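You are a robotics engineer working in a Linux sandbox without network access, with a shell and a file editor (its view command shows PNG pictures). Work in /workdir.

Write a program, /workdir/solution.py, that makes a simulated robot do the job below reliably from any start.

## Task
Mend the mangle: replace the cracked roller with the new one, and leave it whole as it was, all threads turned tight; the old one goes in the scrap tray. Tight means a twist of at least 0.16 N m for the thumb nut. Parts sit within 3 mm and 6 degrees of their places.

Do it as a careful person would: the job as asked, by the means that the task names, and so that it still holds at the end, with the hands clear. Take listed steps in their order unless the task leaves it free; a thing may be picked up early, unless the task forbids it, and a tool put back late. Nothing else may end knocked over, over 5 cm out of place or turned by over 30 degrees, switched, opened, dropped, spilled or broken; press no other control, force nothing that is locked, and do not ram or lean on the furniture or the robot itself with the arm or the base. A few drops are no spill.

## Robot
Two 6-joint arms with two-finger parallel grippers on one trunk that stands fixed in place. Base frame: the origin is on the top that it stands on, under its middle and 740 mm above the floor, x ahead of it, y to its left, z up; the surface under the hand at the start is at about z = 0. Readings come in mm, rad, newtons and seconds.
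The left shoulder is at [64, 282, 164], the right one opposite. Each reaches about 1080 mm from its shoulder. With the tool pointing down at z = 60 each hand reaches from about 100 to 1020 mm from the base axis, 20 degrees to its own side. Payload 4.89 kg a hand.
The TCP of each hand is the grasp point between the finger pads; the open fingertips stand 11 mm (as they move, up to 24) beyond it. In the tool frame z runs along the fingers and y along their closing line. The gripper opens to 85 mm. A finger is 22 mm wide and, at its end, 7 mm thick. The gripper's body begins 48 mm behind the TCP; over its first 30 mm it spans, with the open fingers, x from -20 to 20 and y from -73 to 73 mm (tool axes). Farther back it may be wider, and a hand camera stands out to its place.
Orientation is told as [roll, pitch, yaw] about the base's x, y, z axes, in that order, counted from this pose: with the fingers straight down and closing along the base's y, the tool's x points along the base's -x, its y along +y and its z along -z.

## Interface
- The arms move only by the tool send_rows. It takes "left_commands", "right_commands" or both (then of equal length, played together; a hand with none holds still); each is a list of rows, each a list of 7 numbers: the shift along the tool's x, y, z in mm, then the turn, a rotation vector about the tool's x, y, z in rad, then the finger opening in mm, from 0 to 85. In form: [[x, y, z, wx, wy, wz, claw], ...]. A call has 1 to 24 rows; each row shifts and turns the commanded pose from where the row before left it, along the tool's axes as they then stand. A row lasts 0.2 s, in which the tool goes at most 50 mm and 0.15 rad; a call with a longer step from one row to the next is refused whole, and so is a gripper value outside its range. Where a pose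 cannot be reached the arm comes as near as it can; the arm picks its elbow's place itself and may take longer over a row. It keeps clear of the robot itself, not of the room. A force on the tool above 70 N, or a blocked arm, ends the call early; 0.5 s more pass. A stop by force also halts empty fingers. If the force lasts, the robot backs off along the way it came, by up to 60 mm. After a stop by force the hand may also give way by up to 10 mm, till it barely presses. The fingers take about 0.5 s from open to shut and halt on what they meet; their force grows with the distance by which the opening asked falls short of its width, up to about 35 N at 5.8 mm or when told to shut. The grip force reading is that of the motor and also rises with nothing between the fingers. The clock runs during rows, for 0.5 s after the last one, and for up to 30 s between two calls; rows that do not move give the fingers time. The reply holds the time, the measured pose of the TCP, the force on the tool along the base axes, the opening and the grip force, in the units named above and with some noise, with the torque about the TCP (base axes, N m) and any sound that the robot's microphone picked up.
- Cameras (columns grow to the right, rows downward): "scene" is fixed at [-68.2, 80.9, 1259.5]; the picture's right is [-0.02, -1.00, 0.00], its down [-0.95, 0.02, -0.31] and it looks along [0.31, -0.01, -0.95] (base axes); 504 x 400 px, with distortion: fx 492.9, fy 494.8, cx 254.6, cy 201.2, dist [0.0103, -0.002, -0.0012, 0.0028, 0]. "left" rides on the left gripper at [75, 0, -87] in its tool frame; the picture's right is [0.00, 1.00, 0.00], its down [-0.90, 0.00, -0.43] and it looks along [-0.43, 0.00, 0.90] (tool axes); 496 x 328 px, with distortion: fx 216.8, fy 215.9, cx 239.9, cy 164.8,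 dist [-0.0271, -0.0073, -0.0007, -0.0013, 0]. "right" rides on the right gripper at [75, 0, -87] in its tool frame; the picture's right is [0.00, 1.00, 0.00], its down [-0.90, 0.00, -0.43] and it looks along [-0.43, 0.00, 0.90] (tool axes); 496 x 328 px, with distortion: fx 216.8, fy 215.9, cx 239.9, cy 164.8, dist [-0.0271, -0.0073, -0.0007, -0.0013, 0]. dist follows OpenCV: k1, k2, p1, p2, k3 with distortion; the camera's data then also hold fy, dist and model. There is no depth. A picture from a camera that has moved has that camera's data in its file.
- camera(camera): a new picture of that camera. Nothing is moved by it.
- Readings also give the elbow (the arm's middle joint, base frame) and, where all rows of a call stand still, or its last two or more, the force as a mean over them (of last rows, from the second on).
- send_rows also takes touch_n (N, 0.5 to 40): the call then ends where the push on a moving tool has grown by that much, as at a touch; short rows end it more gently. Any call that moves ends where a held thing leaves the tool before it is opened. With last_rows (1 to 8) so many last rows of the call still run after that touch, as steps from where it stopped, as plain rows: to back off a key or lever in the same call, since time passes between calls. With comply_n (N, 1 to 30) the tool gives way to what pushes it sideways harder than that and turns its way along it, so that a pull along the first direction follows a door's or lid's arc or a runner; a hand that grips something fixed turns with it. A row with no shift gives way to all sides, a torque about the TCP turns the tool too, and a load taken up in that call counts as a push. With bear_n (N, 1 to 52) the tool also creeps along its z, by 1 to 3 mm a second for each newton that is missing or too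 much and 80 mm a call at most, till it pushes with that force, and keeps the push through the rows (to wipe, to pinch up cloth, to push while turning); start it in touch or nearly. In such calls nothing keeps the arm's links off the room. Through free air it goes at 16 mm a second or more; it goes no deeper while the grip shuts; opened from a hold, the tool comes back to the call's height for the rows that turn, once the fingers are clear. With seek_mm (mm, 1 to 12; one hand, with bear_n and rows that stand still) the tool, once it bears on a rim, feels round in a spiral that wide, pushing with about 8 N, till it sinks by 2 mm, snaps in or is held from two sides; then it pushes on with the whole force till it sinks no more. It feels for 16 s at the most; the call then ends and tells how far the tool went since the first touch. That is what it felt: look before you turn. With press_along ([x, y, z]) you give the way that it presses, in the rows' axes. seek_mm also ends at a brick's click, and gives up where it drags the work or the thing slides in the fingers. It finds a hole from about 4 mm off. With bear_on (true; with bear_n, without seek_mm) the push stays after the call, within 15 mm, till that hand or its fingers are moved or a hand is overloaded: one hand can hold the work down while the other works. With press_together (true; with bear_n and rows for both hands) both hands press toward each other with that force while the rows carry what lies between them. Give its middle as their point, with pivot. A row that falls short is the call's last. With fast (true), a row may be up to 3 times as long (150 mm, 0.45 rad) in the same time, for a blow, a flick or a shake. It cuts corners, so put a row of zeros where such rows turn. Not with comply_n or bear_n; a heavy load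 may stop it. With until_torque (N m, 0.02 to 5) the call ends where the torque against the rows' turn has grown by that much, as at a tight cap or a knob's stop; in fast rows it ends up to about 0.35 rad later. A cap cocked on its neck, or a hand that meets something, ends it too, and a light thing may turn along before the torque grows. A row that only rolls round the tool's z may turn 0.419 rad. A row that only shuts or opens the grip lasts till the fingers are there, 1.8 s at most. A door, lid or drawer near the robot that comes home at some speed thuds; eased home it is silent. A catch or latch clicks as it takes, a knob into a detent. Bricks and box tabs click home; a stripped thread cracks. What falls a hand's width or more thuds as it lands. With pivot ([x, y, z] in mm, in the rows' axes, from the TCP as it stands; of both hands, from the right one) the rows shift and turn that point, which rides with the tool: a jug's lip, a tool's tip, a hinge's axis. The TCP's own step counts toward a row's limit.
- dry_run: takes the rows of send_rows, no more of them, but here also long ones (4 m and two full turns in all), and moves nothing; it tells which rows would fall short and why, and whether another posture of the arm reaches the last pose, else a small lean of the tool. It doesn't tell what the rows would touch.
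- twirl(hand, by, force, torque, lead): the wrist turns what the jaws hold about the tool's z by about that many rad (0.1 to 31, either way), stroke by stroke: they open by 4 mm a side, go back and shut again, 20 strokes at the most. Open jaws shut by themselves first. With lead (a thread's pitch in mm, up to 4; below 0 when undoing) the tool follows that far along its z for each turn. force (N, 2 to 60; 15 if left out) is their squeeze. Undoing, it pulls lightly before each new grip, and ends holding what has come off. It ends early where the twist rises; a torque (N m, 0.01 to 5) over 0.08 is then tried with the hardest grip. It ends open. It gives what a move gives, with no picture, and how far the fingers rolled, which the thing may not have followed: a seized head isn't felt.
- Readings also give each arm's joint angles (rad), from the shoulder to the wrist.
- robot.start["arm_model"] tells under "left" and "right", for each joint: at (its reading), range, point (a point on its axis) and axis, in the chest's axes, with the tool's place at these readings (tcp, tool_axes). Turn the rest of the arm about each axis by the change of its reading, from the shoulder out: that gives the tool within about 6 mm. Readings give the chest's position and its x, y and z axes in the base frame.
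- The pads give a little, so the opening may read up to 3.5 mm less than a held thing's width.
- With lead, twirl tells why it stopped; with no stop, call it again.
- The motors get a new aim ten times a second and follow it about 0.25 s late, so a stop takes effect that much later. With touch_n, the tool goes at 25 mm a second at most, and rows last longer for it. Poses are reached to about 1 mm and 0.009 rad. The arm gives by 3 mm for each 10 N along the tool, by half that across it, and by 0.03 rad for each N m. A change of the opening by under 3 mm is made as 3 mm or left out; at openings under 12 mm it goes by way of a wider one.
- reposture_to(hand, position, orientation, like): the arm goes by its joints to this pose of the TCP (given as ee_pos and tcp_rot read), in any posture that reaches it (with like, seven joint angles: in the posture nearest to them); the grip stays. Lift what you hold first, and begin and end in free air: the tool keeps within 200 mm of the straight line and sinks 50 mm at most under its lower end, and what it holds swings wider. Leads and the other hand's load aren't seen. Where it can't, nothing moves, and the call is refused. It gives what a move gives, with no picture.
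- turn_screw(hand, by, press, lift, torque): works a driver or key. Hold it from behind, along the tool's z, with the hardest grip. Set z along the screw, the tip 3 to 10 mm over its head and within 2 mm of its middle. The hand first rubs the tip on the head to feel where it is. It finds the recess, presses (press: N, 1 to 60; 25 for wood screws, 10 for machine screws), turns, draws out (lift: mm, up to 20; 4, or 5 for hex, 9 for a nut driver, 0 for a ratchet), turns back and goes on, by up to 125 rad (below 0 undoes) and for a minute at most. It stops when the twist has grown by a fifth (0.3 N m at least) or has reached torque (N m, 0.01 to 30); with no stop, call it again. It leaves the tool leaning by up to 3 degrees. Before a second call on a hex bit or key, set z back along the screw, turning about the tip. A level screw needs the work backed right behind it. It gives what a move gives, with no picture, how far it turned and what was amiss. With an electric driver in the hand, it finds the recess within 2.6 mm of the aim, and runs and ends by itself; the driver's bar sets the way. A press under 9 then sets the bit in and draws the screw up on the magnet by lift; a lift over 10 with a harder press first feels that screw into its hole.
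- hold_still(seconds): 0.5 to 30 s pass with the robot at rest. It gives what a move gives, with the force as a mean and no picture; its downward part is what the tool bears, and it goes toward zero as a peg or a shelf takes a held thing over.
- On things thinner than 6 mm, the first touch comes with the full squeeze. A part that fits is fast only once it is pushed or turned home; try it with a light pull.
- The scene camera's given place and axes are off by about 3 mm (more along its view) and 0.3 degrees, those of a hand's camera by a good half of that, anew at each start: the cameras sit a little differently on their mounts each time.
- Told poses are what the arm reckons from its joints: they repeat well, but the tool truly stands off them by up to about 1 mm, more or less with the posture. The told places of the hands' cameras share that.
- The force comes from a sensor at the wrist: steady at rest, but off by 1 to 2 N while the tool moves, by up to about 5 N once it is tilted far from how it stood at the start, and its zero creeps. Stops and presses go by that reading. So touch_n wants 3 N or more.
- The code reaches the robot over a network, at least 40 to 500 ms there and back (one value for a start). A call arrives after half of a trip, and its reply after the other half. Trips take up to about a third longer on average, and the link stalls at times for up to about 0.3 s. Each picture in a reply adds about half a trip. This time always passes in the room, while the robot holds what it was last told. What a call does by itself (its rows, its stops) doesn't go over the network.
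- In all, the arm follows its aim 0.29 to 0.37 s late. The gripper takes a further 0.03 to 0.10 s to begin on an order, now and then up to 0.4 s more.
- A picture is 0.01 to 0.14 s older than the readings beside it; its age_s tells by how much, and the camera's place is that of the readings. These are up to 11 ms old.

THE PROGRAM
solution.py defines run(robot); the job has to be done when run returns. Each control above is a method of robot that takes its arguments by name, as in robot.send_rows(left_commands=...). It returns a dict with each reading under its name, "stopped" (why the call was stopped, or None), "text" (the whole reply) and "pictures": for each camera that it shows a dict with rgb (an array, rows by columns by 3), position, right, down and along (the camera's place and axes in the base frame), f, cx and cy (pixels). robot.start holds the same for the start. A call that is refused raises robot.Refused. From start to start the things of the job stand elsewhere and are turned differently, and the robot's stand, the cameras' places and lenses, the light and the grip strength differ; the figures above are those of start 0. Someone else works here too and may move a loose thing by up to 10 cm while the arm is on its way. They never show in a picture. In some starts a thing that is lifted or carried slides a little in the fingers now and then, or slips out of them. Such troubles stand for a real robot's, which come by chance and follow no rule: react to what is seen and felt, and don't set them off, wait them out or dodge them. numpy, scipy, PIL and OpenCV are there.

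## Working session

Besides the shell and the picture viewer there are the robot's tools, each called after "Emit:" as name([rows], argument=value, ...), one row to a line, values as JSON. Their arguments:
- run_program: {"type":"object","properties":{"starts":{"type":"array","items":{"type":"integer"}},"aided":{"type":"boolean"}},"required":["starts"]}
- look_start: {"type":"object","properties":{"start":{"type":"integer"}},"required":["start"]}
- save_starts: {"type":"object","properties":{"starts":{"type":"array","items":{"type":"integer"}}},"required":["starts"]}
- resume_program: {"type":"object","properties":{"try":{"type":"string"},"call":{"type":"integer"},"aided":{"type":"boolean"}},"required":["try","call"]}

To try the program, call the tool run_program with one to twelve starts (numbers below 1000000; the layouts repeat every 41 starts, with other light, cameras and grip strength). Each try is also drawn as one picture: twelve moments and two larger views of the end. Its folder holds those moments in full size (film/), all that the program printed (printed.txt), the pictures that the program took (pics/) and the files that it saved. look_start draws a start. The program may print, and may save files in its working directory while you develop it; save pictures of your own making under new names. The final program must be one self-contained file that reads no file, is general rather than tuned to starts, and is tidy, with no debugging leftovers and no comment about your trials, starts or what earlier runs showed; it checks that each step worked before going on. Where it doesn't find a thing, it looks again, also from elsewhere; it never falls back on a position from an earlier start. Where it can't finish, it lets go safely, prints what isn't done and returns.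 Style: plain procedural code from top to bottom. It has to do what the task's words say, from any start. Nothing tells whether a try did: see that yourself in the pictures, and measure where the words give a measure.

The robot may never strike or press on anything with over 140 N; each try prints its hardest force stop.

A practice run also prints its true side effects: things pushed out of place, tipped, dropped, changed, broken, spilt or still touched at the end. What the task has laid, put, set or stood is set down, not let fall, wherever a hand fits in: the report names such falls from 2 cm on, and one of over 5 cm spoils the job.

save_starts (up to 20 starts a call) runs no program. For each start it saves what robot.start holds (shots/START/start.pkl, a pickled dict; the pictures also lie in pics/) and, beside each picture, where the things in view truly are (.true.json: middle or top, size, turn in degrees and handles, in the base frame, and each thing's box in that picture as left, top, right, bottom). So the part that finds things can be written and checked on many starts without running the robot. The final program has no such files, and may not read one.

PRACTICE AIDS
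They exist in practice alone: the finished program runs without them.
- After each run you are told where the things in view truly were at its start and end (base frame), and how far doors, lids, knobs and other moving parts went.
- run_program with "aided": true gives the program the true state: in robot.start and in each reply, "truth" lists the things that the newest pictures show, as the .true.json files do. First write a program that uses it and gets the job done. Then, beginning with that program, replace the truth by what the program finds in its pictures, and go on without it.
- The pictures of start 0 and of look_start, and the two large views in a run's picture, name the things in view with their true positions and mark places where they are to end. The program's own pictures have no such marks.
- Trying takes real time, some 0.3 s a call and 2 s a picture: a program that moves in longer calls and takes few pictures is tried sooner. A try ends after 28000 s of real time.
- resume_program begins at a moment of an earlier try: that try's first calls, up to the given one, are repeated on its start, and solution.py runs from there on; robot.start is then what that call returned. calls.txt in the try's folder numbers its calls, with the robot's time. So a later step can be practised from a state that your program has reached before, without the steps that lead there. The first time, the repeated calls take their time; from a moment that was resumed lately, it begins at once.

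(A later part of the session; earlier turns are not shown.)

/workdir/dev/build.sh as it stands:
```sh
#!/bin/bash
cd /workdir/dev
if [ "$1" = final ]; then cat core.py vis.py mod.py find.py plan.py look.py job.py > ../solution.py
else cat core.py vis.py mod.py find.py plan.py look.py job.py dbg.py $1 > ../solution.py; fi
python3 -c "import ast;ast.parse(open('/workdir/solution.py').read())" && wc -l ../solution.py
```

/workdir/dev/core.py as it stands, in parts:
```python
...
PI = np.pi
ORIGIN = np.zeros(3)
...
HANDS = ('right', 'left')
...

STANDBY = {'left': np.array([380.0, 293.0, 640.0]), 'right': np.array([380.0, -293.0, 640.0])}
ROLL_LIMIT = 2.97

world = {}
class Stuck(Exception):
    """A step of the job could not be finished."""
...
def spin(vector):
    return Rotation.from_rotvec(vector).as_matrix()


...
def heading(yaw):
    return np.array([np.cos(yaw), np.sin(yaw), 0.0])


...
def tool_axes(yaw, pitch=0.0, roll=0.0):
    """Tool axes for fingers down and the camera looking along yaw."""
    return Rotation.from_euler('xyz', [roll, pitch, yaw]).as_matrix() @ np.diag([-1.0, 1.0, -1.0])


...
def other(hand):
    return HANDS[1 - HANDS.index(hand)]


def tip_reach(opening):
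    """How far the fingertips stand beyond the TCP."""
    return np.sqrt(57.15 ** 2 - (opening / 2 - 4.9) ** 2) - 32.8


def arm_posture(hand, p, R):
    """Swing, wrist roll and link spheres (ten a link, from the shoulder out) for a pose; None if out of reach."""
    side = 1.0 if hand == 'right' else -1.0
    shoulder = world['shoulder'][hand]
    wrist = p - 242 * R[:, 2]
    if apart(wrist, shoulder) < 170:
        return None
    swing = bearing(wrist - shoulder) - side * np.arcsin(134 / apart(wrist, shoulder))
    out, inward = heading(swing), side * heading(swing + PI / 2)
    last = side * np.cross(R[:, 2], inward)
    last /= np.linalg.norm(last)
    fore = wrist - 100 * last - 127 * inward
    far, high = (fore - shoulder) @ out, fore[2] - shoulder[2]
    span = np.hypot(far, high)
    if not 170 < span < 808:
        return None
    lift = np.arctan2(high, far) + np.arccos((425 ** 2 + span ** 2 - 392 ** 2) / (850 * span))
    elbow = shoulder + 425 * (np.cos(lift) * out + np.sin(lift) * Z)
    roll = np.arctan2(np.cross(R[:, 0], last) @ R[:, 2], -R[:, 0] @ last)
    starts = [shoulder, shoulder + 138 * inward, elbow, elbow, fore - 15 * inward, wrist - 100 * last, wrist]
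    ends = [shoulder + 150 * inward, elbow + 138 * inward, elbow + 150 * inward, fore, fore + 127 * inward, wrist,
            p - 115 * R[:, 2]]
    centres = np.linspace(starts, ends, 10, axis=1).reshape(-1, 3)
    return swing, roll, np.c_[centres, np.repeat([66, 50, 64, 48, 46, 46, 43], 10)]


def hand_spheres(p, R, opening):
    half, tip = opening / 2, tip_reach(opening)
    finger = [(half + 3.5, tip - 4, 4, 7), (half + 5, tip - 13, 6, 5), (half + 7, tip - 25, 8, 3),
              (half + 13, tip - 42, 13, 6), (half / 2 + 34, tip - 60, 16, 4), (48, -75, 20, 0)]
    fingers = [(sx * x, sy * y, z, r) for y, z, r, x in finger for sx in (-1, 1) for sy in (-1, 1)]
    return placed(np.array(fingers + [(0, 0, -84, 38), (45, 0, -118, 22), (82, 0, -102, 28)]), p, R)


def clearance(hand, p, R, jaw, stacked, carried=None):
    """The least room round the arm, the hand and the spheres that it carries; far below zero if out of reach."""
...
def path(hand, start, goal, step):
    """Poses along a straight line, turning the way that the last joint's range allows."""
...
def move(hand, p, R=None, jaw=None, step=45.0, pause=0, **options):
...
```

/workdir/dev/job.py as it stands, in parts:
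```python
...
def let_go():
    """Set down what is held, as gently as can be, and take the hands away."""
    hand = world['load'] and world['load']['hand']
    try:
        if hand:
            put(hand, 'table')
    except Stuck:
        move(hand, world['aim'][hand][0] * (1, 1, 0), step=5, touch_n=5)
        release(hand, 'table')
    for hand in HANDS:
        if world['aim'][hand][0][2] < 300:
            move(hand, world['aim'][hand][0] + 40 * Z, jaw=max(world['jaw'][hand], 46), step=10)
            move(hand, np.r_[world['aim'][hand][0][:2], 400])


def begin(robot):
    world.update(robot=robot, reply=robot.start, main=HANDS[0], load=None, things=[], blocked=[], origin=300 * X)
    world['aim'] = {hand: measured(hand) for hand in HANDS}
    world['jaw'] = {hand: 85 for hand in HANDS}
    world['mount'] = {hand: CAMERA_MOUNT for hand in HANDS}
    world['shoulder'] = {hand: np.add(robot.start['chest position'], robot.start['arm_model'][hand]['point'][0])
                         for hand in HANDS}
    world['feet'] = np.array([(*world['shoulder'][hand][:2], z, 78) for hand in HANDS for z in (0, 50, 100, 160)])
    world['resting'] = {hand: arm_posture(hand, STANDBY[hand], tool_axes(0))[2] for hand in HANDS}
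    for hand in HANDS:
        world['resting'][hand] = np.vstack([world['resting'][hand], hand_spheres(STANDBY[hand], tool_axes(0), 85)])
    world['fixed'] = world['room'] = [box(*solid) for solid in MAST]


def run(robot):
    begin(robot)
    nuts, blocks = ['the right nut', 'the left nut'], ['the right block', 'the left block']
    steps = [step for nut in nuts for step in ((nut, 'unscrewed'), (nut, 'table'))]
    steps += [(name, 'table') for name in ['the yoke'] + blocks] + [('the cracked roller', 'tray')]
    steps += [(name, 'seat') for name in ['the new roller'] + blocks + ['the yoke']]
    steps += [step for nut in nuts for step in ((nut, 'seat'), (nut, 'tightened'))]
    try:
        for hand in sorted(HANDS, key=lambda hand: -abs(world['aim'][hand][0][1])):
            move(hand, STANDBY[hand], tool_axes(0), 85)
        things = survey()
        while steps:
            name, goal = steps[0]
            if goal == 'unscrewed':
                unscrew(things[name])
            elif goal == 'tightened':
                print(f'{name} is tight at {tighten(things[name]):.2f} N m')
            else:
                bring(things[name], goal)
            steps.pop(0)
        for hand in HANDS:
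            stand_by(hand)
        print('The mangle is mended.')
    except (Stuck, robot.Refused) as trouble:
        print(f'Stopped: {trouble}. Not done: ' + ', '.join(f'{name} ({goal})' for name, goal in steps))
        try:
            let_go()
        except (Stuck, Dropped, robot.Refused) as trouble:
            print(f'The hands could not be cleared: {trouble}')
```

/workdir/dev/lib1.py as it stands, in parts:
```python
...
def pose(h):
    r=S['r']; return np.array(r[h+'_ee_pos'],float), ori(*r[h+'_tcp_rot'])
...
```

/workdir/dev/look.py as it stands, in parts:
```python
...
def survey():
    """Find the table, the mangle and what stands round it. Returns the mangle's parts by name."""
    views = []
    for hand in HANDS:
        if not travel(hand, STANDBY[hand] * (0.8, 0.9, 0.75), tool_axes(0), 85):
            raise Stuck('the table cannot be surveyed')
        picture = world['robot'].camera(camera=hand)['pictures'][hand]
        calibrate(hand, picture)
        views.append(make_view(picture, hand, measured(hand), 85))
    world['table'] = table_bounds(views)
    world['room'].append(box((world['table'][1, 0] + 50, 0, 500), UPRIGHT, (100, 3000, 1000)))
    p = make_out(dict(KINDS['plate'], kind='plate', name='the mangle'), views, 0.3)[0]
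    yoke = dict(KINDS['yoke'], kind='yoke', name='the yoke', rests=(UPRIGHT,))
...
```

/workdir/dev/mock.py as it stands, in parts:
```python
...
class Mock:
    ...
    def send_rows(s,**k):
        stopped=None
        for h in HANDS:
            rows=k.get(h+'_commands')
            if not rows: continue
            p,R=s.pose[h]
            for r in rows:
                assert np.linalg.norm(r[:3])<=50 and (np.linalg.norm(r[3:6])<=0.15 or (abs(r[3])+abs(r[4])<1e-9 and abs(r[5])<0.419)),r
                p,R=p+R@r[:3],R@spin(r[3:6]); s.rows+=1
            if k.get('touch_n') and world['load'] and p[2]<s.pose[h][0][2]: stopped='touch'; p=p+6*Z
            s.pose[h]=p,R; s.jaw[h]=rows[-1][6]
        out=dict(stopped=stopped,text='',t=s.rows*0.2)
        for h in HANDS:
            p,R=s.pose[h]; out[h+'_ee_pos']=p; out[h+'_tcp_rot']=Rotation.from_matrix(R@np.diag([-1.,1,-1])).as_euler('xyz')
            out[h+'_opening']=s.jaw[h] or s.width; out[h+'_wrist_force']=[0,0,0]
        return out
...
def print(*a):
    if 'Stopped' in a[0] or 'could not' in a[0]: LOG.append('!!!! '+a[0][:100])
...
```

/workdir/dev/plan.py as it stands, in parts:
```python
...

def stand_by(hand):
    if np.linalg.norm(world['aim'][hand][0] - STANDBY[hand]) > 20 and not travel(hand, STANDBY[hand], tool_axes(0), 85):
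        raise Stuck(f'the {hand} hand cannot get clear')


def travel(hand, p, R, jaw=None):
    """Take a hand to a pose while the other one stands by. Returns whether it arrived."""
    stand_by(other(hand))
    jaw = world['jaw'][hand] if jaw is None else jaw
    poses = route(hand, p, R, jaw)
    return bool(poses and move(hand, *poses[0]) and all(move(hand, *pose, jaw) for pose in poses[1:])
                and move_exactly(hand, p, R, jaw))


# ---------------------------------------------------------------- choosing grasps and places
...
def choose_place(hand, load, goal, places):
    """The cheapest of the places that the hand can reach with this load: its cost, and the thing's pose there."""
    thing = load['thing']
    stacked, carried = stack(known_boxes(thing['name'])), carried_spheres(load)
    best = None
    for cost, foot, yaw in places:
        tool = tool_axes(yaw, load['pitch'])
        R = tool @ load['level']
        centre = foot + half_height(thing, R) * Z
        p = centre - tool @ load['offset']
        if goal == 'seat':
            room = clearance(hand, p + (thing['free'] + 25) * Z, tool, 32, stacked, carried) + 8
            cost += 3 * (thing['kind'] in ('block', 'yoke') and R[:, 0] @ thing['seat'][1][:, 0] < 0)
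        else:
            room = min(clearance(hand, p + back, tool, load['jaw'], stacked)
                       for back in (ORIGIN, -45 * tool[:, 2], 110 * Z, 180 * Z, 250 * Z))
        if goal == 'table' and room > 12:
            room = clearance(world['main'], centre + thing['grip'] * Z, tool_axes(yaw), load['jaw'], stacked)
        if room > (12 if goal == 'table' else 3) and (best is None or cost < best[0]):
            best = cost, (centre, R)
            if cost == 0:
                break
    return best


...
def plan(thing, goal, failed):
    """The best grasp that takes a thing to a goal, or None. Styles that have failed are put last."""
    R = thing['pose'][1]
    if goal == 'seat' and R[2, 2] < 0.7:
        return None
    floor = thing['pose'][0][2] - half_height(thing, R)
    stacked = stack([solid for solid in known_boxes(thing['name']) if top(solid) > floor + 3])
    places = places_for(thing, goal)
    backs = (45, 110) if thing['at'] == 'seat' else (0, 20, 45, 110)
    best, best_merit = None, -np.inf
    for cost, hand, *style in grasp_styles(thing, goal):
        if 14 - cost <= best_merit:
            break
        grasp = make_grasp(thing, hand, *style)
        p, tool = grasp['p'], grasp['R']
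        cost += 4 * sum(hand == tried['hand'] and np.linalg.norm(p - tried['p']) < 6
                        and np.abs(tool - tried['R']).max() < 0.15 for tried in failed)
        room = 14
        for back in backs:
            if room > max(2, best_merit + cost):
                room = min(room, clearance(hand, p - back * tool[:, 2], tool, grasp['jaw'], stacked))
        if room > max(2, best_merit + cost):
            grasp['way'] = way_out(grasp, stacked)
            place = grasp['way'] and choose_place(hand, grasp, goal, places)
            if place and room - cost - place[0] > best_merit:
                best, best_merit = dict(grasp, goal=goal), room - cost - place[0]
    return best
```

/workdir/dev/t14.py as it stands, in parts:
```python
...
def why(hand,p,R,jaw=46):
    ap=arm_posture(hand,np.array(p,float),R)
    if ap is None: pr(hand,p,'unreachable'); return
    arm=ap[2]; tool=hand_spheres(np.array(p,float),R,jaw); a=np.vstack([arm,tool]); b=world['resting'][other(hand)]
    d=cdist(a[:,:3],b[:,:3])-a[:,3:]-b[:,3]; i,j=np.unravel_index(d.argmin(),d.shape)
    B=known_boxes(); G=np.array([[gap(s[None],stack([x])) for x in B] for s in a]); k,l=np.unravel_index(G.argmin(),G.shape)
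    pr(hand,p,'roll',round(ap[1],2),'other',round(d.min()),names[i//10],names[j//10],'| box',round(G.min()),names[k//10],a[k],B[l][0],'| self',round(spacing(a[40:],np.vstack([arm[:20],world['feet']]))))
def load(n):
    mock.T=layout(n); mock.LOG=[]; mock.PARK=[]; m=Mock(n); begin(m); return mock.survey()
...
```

```bash
cd /workdir/dev
python3 - <<'E'
s=open('core.py').read()
s=s.replace("""STANDBY = {'left': np.array([380.0, 293.0, 640.0]), 'right': np.array([380.0, -293.0, 640.0])}
ROLL_LIMIT = 2.97
""","""ROLL_LIMIT = 2.97
""")
s=s.replace("170 < span < 808","170 < span < 812")
s=s.replace('''def tip_reach(opening):''','''def ready_pose(hand):
    """High over the table, looking down."""
    return np.array([320.0, 260.0 if hand == 'left' else -260.0, 480.0]), tool_axes(0)


def standby_pose(hand):
    """Raised upright, out of the other arm's way."""
    side = 1 if hand == 'left' else -1
    return np.array([350.0, side * 98.0, 1000.0]), tool_axes(-side * PI / 6, -PI / 2 + 0.1)


def tip_reach(opening):''')
open('core.py','w').write(s)
s=open('plan.py').read()
old=s[s.index('def stand_by'):s.index("    jaw = world['jaw'][hand] if jaw is None else jaw\n    poses = route")]
s=s.replace(old,'''def stand_by(hand):
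    if world['busy'] == hand:
        if not (travel(hand, *ready_pose(hand), 85) and move(hand, *standby_pose(hand))):
            raise Stuck(f'the {hand} hand cannot get clear')
        world['busy'] = None


def travel(hand, p, R, jaw=None):
    """Take a hand to a pose while the other one stands by. Returns whether it arrived."""
    if world['busy'] != hand:
        stand_by(other(hand))
        world['busy'] = hand
        move(hand, *ready_pose(hand))
''')
s=s.replace("backs = (45, 110) if","backs = (45,) if").replace("(thing['free'] + 25) * Z, tool, 32, stacked, carried) + 8","(thing['free'] + 12) * Z, tool, 32, stacked, carried) + 8")
s=s.replace("""            room = min(clearance(hand, p + back, tool, load['jaw'], stacked)
                       for back in (ORIGIN, -45 * tool[:, 2], 110 * Z, 180 * Z, 250 * Z))
""","""            room = min([clearance(hand, p - back * tool[:, 2], tool, load['jaw'], stacked) for back in (0, 45)]
                       + [clearance(hand, p + up * Z, tool, 32, stacked, carried) for up in (60, 130, 200)])
""")
open('plan.py','w').write(s)
s=open('look.py').read()
s=s.replace("travel(hand, STANDBY[hand] * (0.8, 0.9, 0.75), tool_axes(0), 85)","travel(hand, *ready_pose(hand), 85)").replace("    for hand in HANDS:\n        if not travel(hand, *ready","    for hand in HANDS[::-1]:\n        if not travel(hand, *ready")
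open('look.py','w').write(s)
s=open('job.py').read()
s=s.replace("""    world['resting'] = {hand: arm_posture(hand, STANDBY[hand], tool_axes(0))[2] for hand in HANDS}
    for hand in HANDS:
        world['resting'][hand] = np.vstack([world['resting'][hand], hand_spheres(STANDBY[hand], tool_axes(0), 85)])
""","""    world['resting'] = {hand: arm_posture(hand, *standby_pose(hand))[2] for hand in HANDS}
""").replace("""        for hand in sorted(HANDS, key=lambda hand: -abs(world['aim'][hand][0][1])):
            move(hand, STANDBY[hand], tool_axes(0), 85)
""","""        for hand in sorted(HANDS, key=lambda hand: abs(world['aim'][hand][0][1])):
            move(hand, *ready_pose(hand), 85)
        for hand in HANDS:
            move(hand, *standby_pose(hand))
""").replace("main=HANDS[0], load=None,","main=HANDS[0], busy=None, load=None,")
open('job.py','w').write(s)
s=open('mock.py').read()
s=s.replace("p[2]<s.pose[h][0][2]:","p[2]<s.pose[h][0][2]-5:")
open('mock.py','w').write(s)
E
cat > t15.py <<'E'
from t14 import *
load(10)
for z in (33,78,140,230,280): why('right',[318,-395,z],tool_axes(0),58); why('right',[318,-395,z],tool_axes(PI),58)
for h in HANDS:
    a=arm_posture(h,*standby_pose(h)); pr(a[0],a[1],a[2][[0,9,10,19,30,39,49,59,69]].round())
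    pr([round(a[1],2) if (a:=arm_posture(h,*q)) else None for q in path(h,ready_pose(h),standby_pose(h),45)])
load(40)
why('right',[301,262,78],spin(0.4*heading(3.04))@tool_axes(3.04),42)
E
python3 t15.py
```

```text
right [318, -395, 33] unreachable
right [318, -395, 33] unreachable
right [318, -395, 78] roll -0.45 other 380 elb elb | box 35 hand [ 325. -428.   63.    4.] [ 318. -450.   15.] | self 55
right [318, -395, 78] roll 2.69 other 380 elb elb | box 35 hand [ 311. -362.   63.    4.] [ 318. -340.   15.] | self 77
right [318, -395, 140] roll -0.45 other 367 elb elb | box 83 elb [-100. -177.  509.   64.] [-108.    0.  560.] | self 73
right [318, -395, 140] roll 2.69 other 367 elb elb | box 83 elb [-100. -177.  509.   64.] [-108.    0.  560.] | self 118
right [318, -395, 230] roll -0.45 other 364 elb elb | box 74 elb [-118. -168.  493.   64.] [-108.    0.  560.] | self 130
right [318, -395, 230] roll 2.69 other 364 elb elb | box 74 elb [-118. -168.  493.   64.] [-108.    0.  560.] | self 138
right [318, -395, 280] roll -0.45 other 364 elb elb | box 74 elb [-118. -168.  493.   64.] [-108.    0.  560.] | self 156
right [318, -395, 280] roll 2.69 other 364 elb elb | box 74 elb [-118. -168.  493.   64.] [-108.    0.  560.] | self 156
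0.5227825550181469 -8.148610716939609e-05 [[  60. -420.  164.   66.]
 [ -15. -290.  164.   66.]
 [  -9. -300.  164.   50.]
 [ -42. -320.  587.   50.]
 [  27. -439.  587.   48.]
 [ 196. -333.  925.   48.]
 [ 133. -223.  925.   46.]
 [ 141. -218. 1024.   46.]
 [ 251. -155. 1011.   43.]]
[np.float64(0.1), np.float64(0.11), np.float64(0.12), np.float64(0.13), np.float64(0.13), np.float64(0.13), np.float64(0.13), np.float64(0.12), np.float64(0.1), np.float64(0.08), np.float64(0.06), np.float64(0.04), np.float64(0.02), np.float64(0.01), np.float64(-0.0)]
-0.5227825550181469 8.148610716938919e-05 [[  60.  420.  164.   66.]
 [ -15.  290.  164.   66.]
 [  -9.  300.  164.   50.]
 [ -42.  320.  587.   50.]
 [  27.  439.  587.   48.]
 [ 196.  333.  925.   48.]
 [ 133.  223.  925.   46.]
 [ 141.  218. 1024.   46.]
 [ 251.  155. 1011.   43.]]
[np.float64(-0.1), np.float64(-0.11), np.float64(-0.12), np.float64(-0.13), np.float64(-0.13), np.float64(-0.13), np.float64(-0.13), np.float64(-0.12), np.float64(-0.1), np.float64(-0.08), np.float64(-0.06), np.float64(-0.04), np.float64(-0.02), np.float64(-0.01), np.float64(0.0)]
right [301, 262, 78] roll -1.92 other 162 w3 sh | box 6 hand [296. 278.  52.   4.] [341. 259.  21.] | self 150
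```

```bash
cd /workdir/dev; python3 - <<'E'
import pickle,glob
s=pickle.load(open('/workdir/shots/10/start.pkl','rb')); print(s['arm_model']['right']['range'])
for f in glob.glob('/workdir/runs/016_start10/p*old_*.pkl')+glob.glob('/workdir/runs/015_start14/p*old_*.pkl'):
    rd=pickle.load(open(f,'rb'))[2]; print(f[-28:],rd['right_ee_pos'],rd['right_tcp_rot'],rd['right_joint angles'])
E
grep -A1 "inhand old_carried" /workdir/runs/016_start10/log.txt /workdir/runs/015_start14/printed.txt | cut -c1-300
```

```text
[[-2.96706, 2.96706], [-1.65806, 1.95477], [0.0, 0.0], [0.03491, 2.86234], [-1.15192, 4.76475], [-2.96706, 2.96706], [-3.05433, 3.05433]]
rt10/p029_old_grip_right.pkl [298.0, -50.4, 139.7] [0.005, -0.002, 1.573] [0.686, -0.033, 0.0, 2.159, 2.122, 1.567, -0.887]
0/p030_old_carried_right.pkl [318.0, -394.6, 49.5] [0.002, -0.009, 0.0] [-0.45, -0.419, 0.0, 2.719, 2.309, 1.566, -0.45]
art10/p031_old_put_right.pkl [318.4, -394.9, 84.9] [0.002, -0.007, 0.0] [-0.452, -0.529, 0.0, 2.649, 2.128, 1.567, -0.45]
rt14/p029_old_grip_right.pkl [298.1, -49.8, 140.2] [-0.004, -0.004, 1.58] [0.689, -0.035, 0.0, 2.162, 2.133, 1.571, -0.89]
4/p030_old_carried_right.pkl [317.6, -395.2, 50.3] [-0.002, -0.006, -0.004] [-0.449, -0.421, 0.0, 2.717, 2.302, 1.571, -0.445]
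art14/p031_old_put_right.pkl [318.6, -394.7, 85.5] [-0.002, -0.007, -0.005] [-0.445, -0.527, 0.0, 2.646, 2.126, 1.571, -0.44]
/workdir/runs/016_start10/log.txt:   inhand old_carried [ 0.1 -0.4  9.5] yaw 180.0 tilt 3 ft [17.0, 63.0] op 41.6
/workdir/runs/016_start10/log.txt-305 r STOP stopped in row 6 (right hand): the force on the tool changed by as much as was asked; the commanded  [318.5, -395.2, 34.7] [0.002, -0.007, 0.0] F [0.2, 0.3, -1.7] T [-0.01, 0.13, -0.02] op 41.6 31.4
--
/workdir/runs/015_start14/printed.txt:   inhand old_carried [ 0.7  0.2 10.3] yaw 179.0 tilt 0 ft [19.0, 62.0] op 41.5
/workdir/runs/015_start14/printed.txt-329 r STOP stopped in row 6 (right hand): the force on the tool changed by as much as was asked; the commanded  [317.2, -395.3, 35.0] [-0.002, -0.006, -0.005] F [0.1, 0.2, -4.6] T [-0.05, -0.01, 0.01] op 41.5 35.1
```

```bash
cd /workdir/dev; sed -i 's/170 < span < 812/135 < span < 812/' core.py
export OMP_NUM_THREADS=1; (python3 mock.py $(seq 0 2 40) > m_a.txt 2>&1 &  python3 mock.py $(seq 1 2 39) > m_b.txt 2>&1; wait); cat m_a.txt m_b.txt | sort -n | sed 's/new roller>seat//; s/  */ /g; s/\. / /g; s/\.\]/]/g; s/park.*rows/rows/; s/way\[ 0 0 45\]//g; s/off\[-*0 -*0 8\]//g; s/j58//g'
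```

```text
0 o [298 50] right 88/88 [ r e[ 0 0 23]    0.0s] rows 1276 6s
1 o [ 348 -250] right 88/-100 [ l e[11 0 -9] off[-15 -0 8]   0.1s] rows 1345 6s
2 o [348 0] right 88/88 (route r [348 100 228]>[680 125 92] 3 0.4s) [ l e[ 0 0 -7]    0.0s] (route r [680 125 95]>[348 100 238] 3 0.4s) rows 1340 6s
3 o [298 0] right 88/88 [ l e[ 0 0 17]    0.0s] rows 1378 6s
4 o [248 150] right 81/88 [ r e[-11 0 -60] off[-15 0 8]   0.0s] (route r [325 332 74]>[248 135 205] 3 0.4s) rows 1225 6s
5 o [248 150] right 81/88 [ r e[23 0 96] off[ 0 -2 12]   0.1s] rows 1218 6s
6 o [348 50] right 88/88 [ l e[ 0 0 32] off[-15 0 8]   0.4s] rows 1271 6s
7 o [348 50] right 88/88 [ r e[-23 0 -82] off[ 0 2 12]   0.1s] rows 1220 6s
8 o [298 0] right 88/88 (route r [298 100 228]>[620 215 92] 3 0.4s) [ l e[0 0 6]    0.0s] rows 1397 6s
9 o [298 50] right 88/88 [ r e[-23 0 87] off[15 2 12]   0.1s] rows 1268 6s
10 o [298 -50] right 88/88 [ l e[23 0 6] off[ 0 -2 12]   0.4s] rows 1377 6s
11 o [348 50] right 88/88 [ r e[23 0 9] off[-15 -2 12]   1.0s] rows 1215 6s
12 o [348 -50] right 88/88 (route r [ 368 -395 200]>[370 371 200] 3 0.3s) [ r e[0 0 2]   way[-40 0 45] 0.1s] (route r [330 371 74]>[348 -50 205] 3 0.6s) rows 1227 6s
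13 o [348 50] right 88/88 [ r e[ 23 0 -13] off[-0 -2 12]   0.1s] rows 1216 6s
14 o [298 -50] right 88/88 (route r [298 50 228]>[260 405 92] None 0.5s) (route r [298 50 228]>[350 375 92] None 0.5s) [ r e[0 0 5]    0.0s] rows 1206 7s
15 o [298 0] right 88/88 [ r e[ 0 0 53] off[-15 -0 8]   0.0s] rows 1256 6s
16 o [348 50] right 88/88 [ r e[ 0 0 -74]    0.0s] rows 1218 5s
17 o [298 0] right 88/88 [ r e[ 0 0 -11] off[-15 0 8]   0.2s] rows 1271 6s
18 o [ 348 -250] right 88/-100 [ r e[ 0 0 17] off[-15 0 8]   0.0s] rows 1171 5s
19 o [348 50] right 88/88 [ l e[-11 0 -4]    0.2s] rows 1283 5s
20 o [298 0] right 88/88 [ r e[-23 0 66] off[ 0 2 12]   0.0s] rows 1315 6s
21 o [348 50] right 88/88 [ l e[0 0 9]    0.0s] rows 1277 5s
22 o [348 50] right 88/88 [ r e[ 0 0 -6]    0.0s] rows 1210 5s
23 o [348 50] right 88/88 [ l e[-11 0 -25]    0.2s] rows 1280 5s
24 o [348 50] right 88/88 [ l e[0 0 7]    0.0s] rows 1300 5s
25 o [298 50] right 88/88 [ r e[ 0 0 35] off[-15 -0 8]   0.3s] rows 1276 6s
26 o [348 50] right 88/88 [ l e[ 0 0 -14]    0.0s] rows 1288 5s
27 o [348 50] right 88/88 [ r e[ 0 0 28]    0.2s] rows 1205 5s
28 o [348 50] right 88/88 [ r e[ 0 0 15]    0.0s] rows 1186 5s
29 o [298 -50] right 88/88 [ r e[0 0 5]    0.0s] (route r [335 369 74]>[298 -50 205] 3 0.5s) rows 1282 6s
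30 o [348 -50] right 88/88 [ none 0.1s] [new roller>table r e[ 0 0 -81] off[55 -0 8]   0.6s] [new roller>seat r e[ 0 0 90]    0.0s] rows 1324 7s
31 o [248 150] right 81/88 (route r [248 287 268]>[380 365 67] None 0.2s) [ r e[ 0 0 -91]    0.0s] rows 1300 6s
32 o [198 200] right 47/-100 [ none 0.1s] [new roller>table r e[ 0 0 80] off[-35 -0 8]   0.2s] [new roller>seat r e[ 0 0 90]    0.0s] rows 1286 6s
33 o [248 250] right 33/5 [ none 0.1s] [new roller>table r e[ -36 -16 -173] off[ 3 6 17]   0.4s] [new roller>seat r e[ 0 0 90]    0.0s] rows 1461 7s
34 o [298 0] right 88/88 [ l e[0 0 6]    0.0s] rows 1391 6s
35 o [298 -50] right 88/88 [ r e[ 0 0 -1]    0.0s] rows 1285 6s
36 o [298 0] right 88/88 [ l e[0 0 9]    0.0s] rows 1390 5s
37 o [248 250] right 33/6 [ none 0.1s] [new roller>table r e[ 0 20 -75] off[52 -0 27]   0.5s] [new roller>seat r e[ 0 0 90]    0.0s] rows 1289 6s
38 o [ 348 -250] right 88/-100 [ l e[11 0 12]    0.3s] rows 1313 5s
39 o [298 0] right 88/88 [ r e[-11 0 9] off[-15 0 8]  way[ 0 40 45] 0.1s] rows 1243 6s
40 o [348 50] right 88/88 [ r e[ 23 0 174] off[-0 -2 12]  way[-40 0 45] 0.1s] (route r [301 262 78]>[347 50 209] 3 0.3s) rows 1194 5s
```

```bash
cd /workdir/dev; ./build.sh
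```

```text
1464 ../solution.py
```

Emit:
run_program(starts=[0,32,39], aided=true)

```text
start 0: the program ran to its end; ended at 604 s after 374 calls; force stops 0; side effects: none; picture: runs/017_start0/film.png
truly, at the start (base frame, mm): new roller middle [227.0, 237.0, 21.0], turned 23.0 degrees; bearing block middle [298.0, 150.0, 166.0], turned -90.0 degrees; bearing block middle [298.0, -50.0, 166.0], turned -90.0 degrees; yoke bar middle [297.0, 50.0, 201.0], turned -90.0 degrees; thumb nut middle [298.0, 187.0, 217.0], turned -90.0 degrees; thumb nut middle [298.0, -87.0, 217.0], turned -90.0 degrees; cracked roller middle [299.0, 50.0, 130.0], turned -90.0 degrees; scrap top [318.0, -295.0, 4.0], turned -90.0 degrees; mangle leaflet middle [524.0, 450.0, 133.0], turned -86.0 degrees; cranked lower roller middle [298.0, 31.0, 84.0], turned to 0.0 degrees (shut 0.0, open 360.0)
truly, at the end (base frame, mm): new roller middle [227.0, 237.0, 21.0], turned 23.0 degrees; bearing block middle [298.0, 150.0, 166.0], turned -90.0 degrees; bearing block middle [298.0, -50.0, 166.0], turned -90.0 degrees; yoke bar middle [297.0, 50.0, 201.0], turned -90.0 degrees; thumb nut middle [298.0, 187.0, 217.0], turned -90.0 degrees; thumb nut middle [396.0, -238.0, 14.0], turned 140.0 degrees; cracked roller middle [299.0, 50.0, 130.0], turned -90.0 degrees; scrap top [316.0, -309.0, 4.0], turned -89.0 degrees
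truly, parts that move: cranked lower roller turns from 0 (shut) to 360 (open) degrees: 0 at the start, 0 to 0 on the way, 0 at the end
DROPPED the right nut
DROPPED the right nut
Stopped: the right hand cannot get clear. Not done: the right nut (table), the left nut (unscrewed), the left nut (table), the yoke (table), the right block (table), the left block (table), the cracked roller (tray), the new roller (seat), the right block (seat), the left block (seat), the yoke (seat), the right nut (seat), the right nut (tightened), the left nut (seat), the left nut (tightened)

start 32: the program ran to its end; ended at 41 s after 22 calls; force stops 0; side effects: none; picture: runs/017_start32/film.png
truly, at the start (base frame, mm): new roller middle [341.0, 305.0, 21.0], turned -100.0 degrees; bearing block middle [198.0, 300.0, 166.0], turned -90.0 degrees; bearing block middle [198.0, 100.0, 166.0], turned -90.0 degrees; yoke bar middle [197.0, 200.0, 201.0], turned -90.0 degrees; thumb nut middle [198.0, 337.0, 217.0], turned -90.0 degrees; thumb nut middle [198.0, 63.0, 217.0], turned -90.0 degrees; cracked roller middle [199.0, 200.0, 130.0], turned -90.0 degrees; mangle leaflet middle [481.0, 499.0, 133.0], turned -97.0 degrees
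truly, at the end (base frame, mm): new roller middle [341.0, 305.0, 21.0], turned -100.0 degrees; bearing block middle [198.0, 300.0, 166.0], turned -90.0 degrees; bearing block middle [198.0, 100.0, 166.0], turned -90.0 degrees; yoke bar middle [197.0, 200.0, 201.0], turned -90.0 degrees; thumb nut middle [198.0, 337.0, 217.0], turned -90.0 degrees; thumb nut middle [198.0, 63.0, 217.0], turned -90.0 degrees; cracked roller middle [199.0, 200.0, 130.0], turned -90.0 degrees; scrap top [218.0, -145.0, 4.0], turned -90.0 degrees
truly, parts that move: cranked lower roller turns from 0 (shut) to 360 (open) degrees: 0 at the start, 0 to 0 on the way, 0 at the end
", line 1352, in run
    things = survey()
  File "solution.py", line 1419, in inner
    t0 = time.process_time(); r = f(*a, **k); DBG['dt'] = time.process_time() - t0
                                  ~^^^^^^^^^
  File "solution.py", line 1036, in survey
    world['main'] = max(HANDS, key=lambda hand: min(clearance(hand, on_mangle(0, v, 260), tool_axes(0), 46, stack(
                    ~~~^^^^^^^^^^^^^^^^^^^^^^^^^^^^^^^^^^^^^^^^^^^^^^^^^^^^^^^^^^^^^^^^^^^^^^^^^^^^^^^^^^^^^^^^^^^
        world['room'])) for v in (-ROD_V, 0, ROD_V)).clip(None, 25) - (hand == 'left'))
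        ^^^^^^^^^^^^^^^^^^^^^^^^^^^^^^^^^^^^^^^^^^^^^^^^^^^^^^^^^^^^^^^^^^^^^^^^^^^^^^^
  File "solution.py", line 1037, in <lambda>
    world['room'])) for v in (-ROD_V, 0, ROD_V)).clip(None, 25) - (hand == 'left'))
                                                 ^^^^
AttributeError: 'float' object has no attribute 'clip'

start 39: the program ran to its end; ended at 1159 s after 639 calls; force stops 0; side effects: none; picture: runs/017_start39/film.png
truly, at the start (base frame, mm): new roller middle [245.0, 138.0, 33.0], turned -171.0 degrees; bearing block middle [298.0, 100.0, 166.0], turned -90.0 degrees; bearing block middle [298.0, -100.0, 166.0], turned -90.0 degrees; yoke bar middle [297.0, 0.0, 201.0], turned -90.0 degrees; thumb nut middle [298.0, 137.0, 217.0], turned -90.0 degrees; thumb nut middle [298.0, -137.0, 217.0], turned -90.0 degrees; cracked roller middle [299.0, 0.0, 130.0], turned -90.0 degrees; scrap top [318.0, -345.0, 4.0], turned -90.0 degrees; cranked lower roller middle [298.0, -19.0, 84.0], turned to 0.0 degrees (shut 0.0, open 360.0); mangle leaflet middle [560.0, 255.0, 133.0], turned -95.0 degrees
truly, at the end (base frame, mm): new roller middle [299.0, 1.0, 130.0], turned -90.0 degrees; bearing block middle [297.0, 100.0, 166.0], turned -90.0 degrees; bearing block middle [297.0, -100.0, 166.0], turned -90.0 degrees; yoke bar middle [298.0, 1.0, 201.0], turned -90.0 degrees; thumb nut middle [298.0, 137.0, 217.0], turned 73.0 degrees; thumb nut middle [298.0, -137.0, 217.0], turned 77.0 degrees; cracked roller middle [316.0, -351.0, 25.0], turned 180.0 degrees; scrap top [318.0, -345.0, 4.0], turned -90.0 degrees
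truly, parts that move: cranked lower roller turns from 0 (shut) to 360 (open) degrees: 0 at the start, -0.3 to 0.7 on the way, -0.3 at the end
the right nut is tight at 0.55 N m
the left nut is tight at 0.55 N m
The mangle is mended.
```

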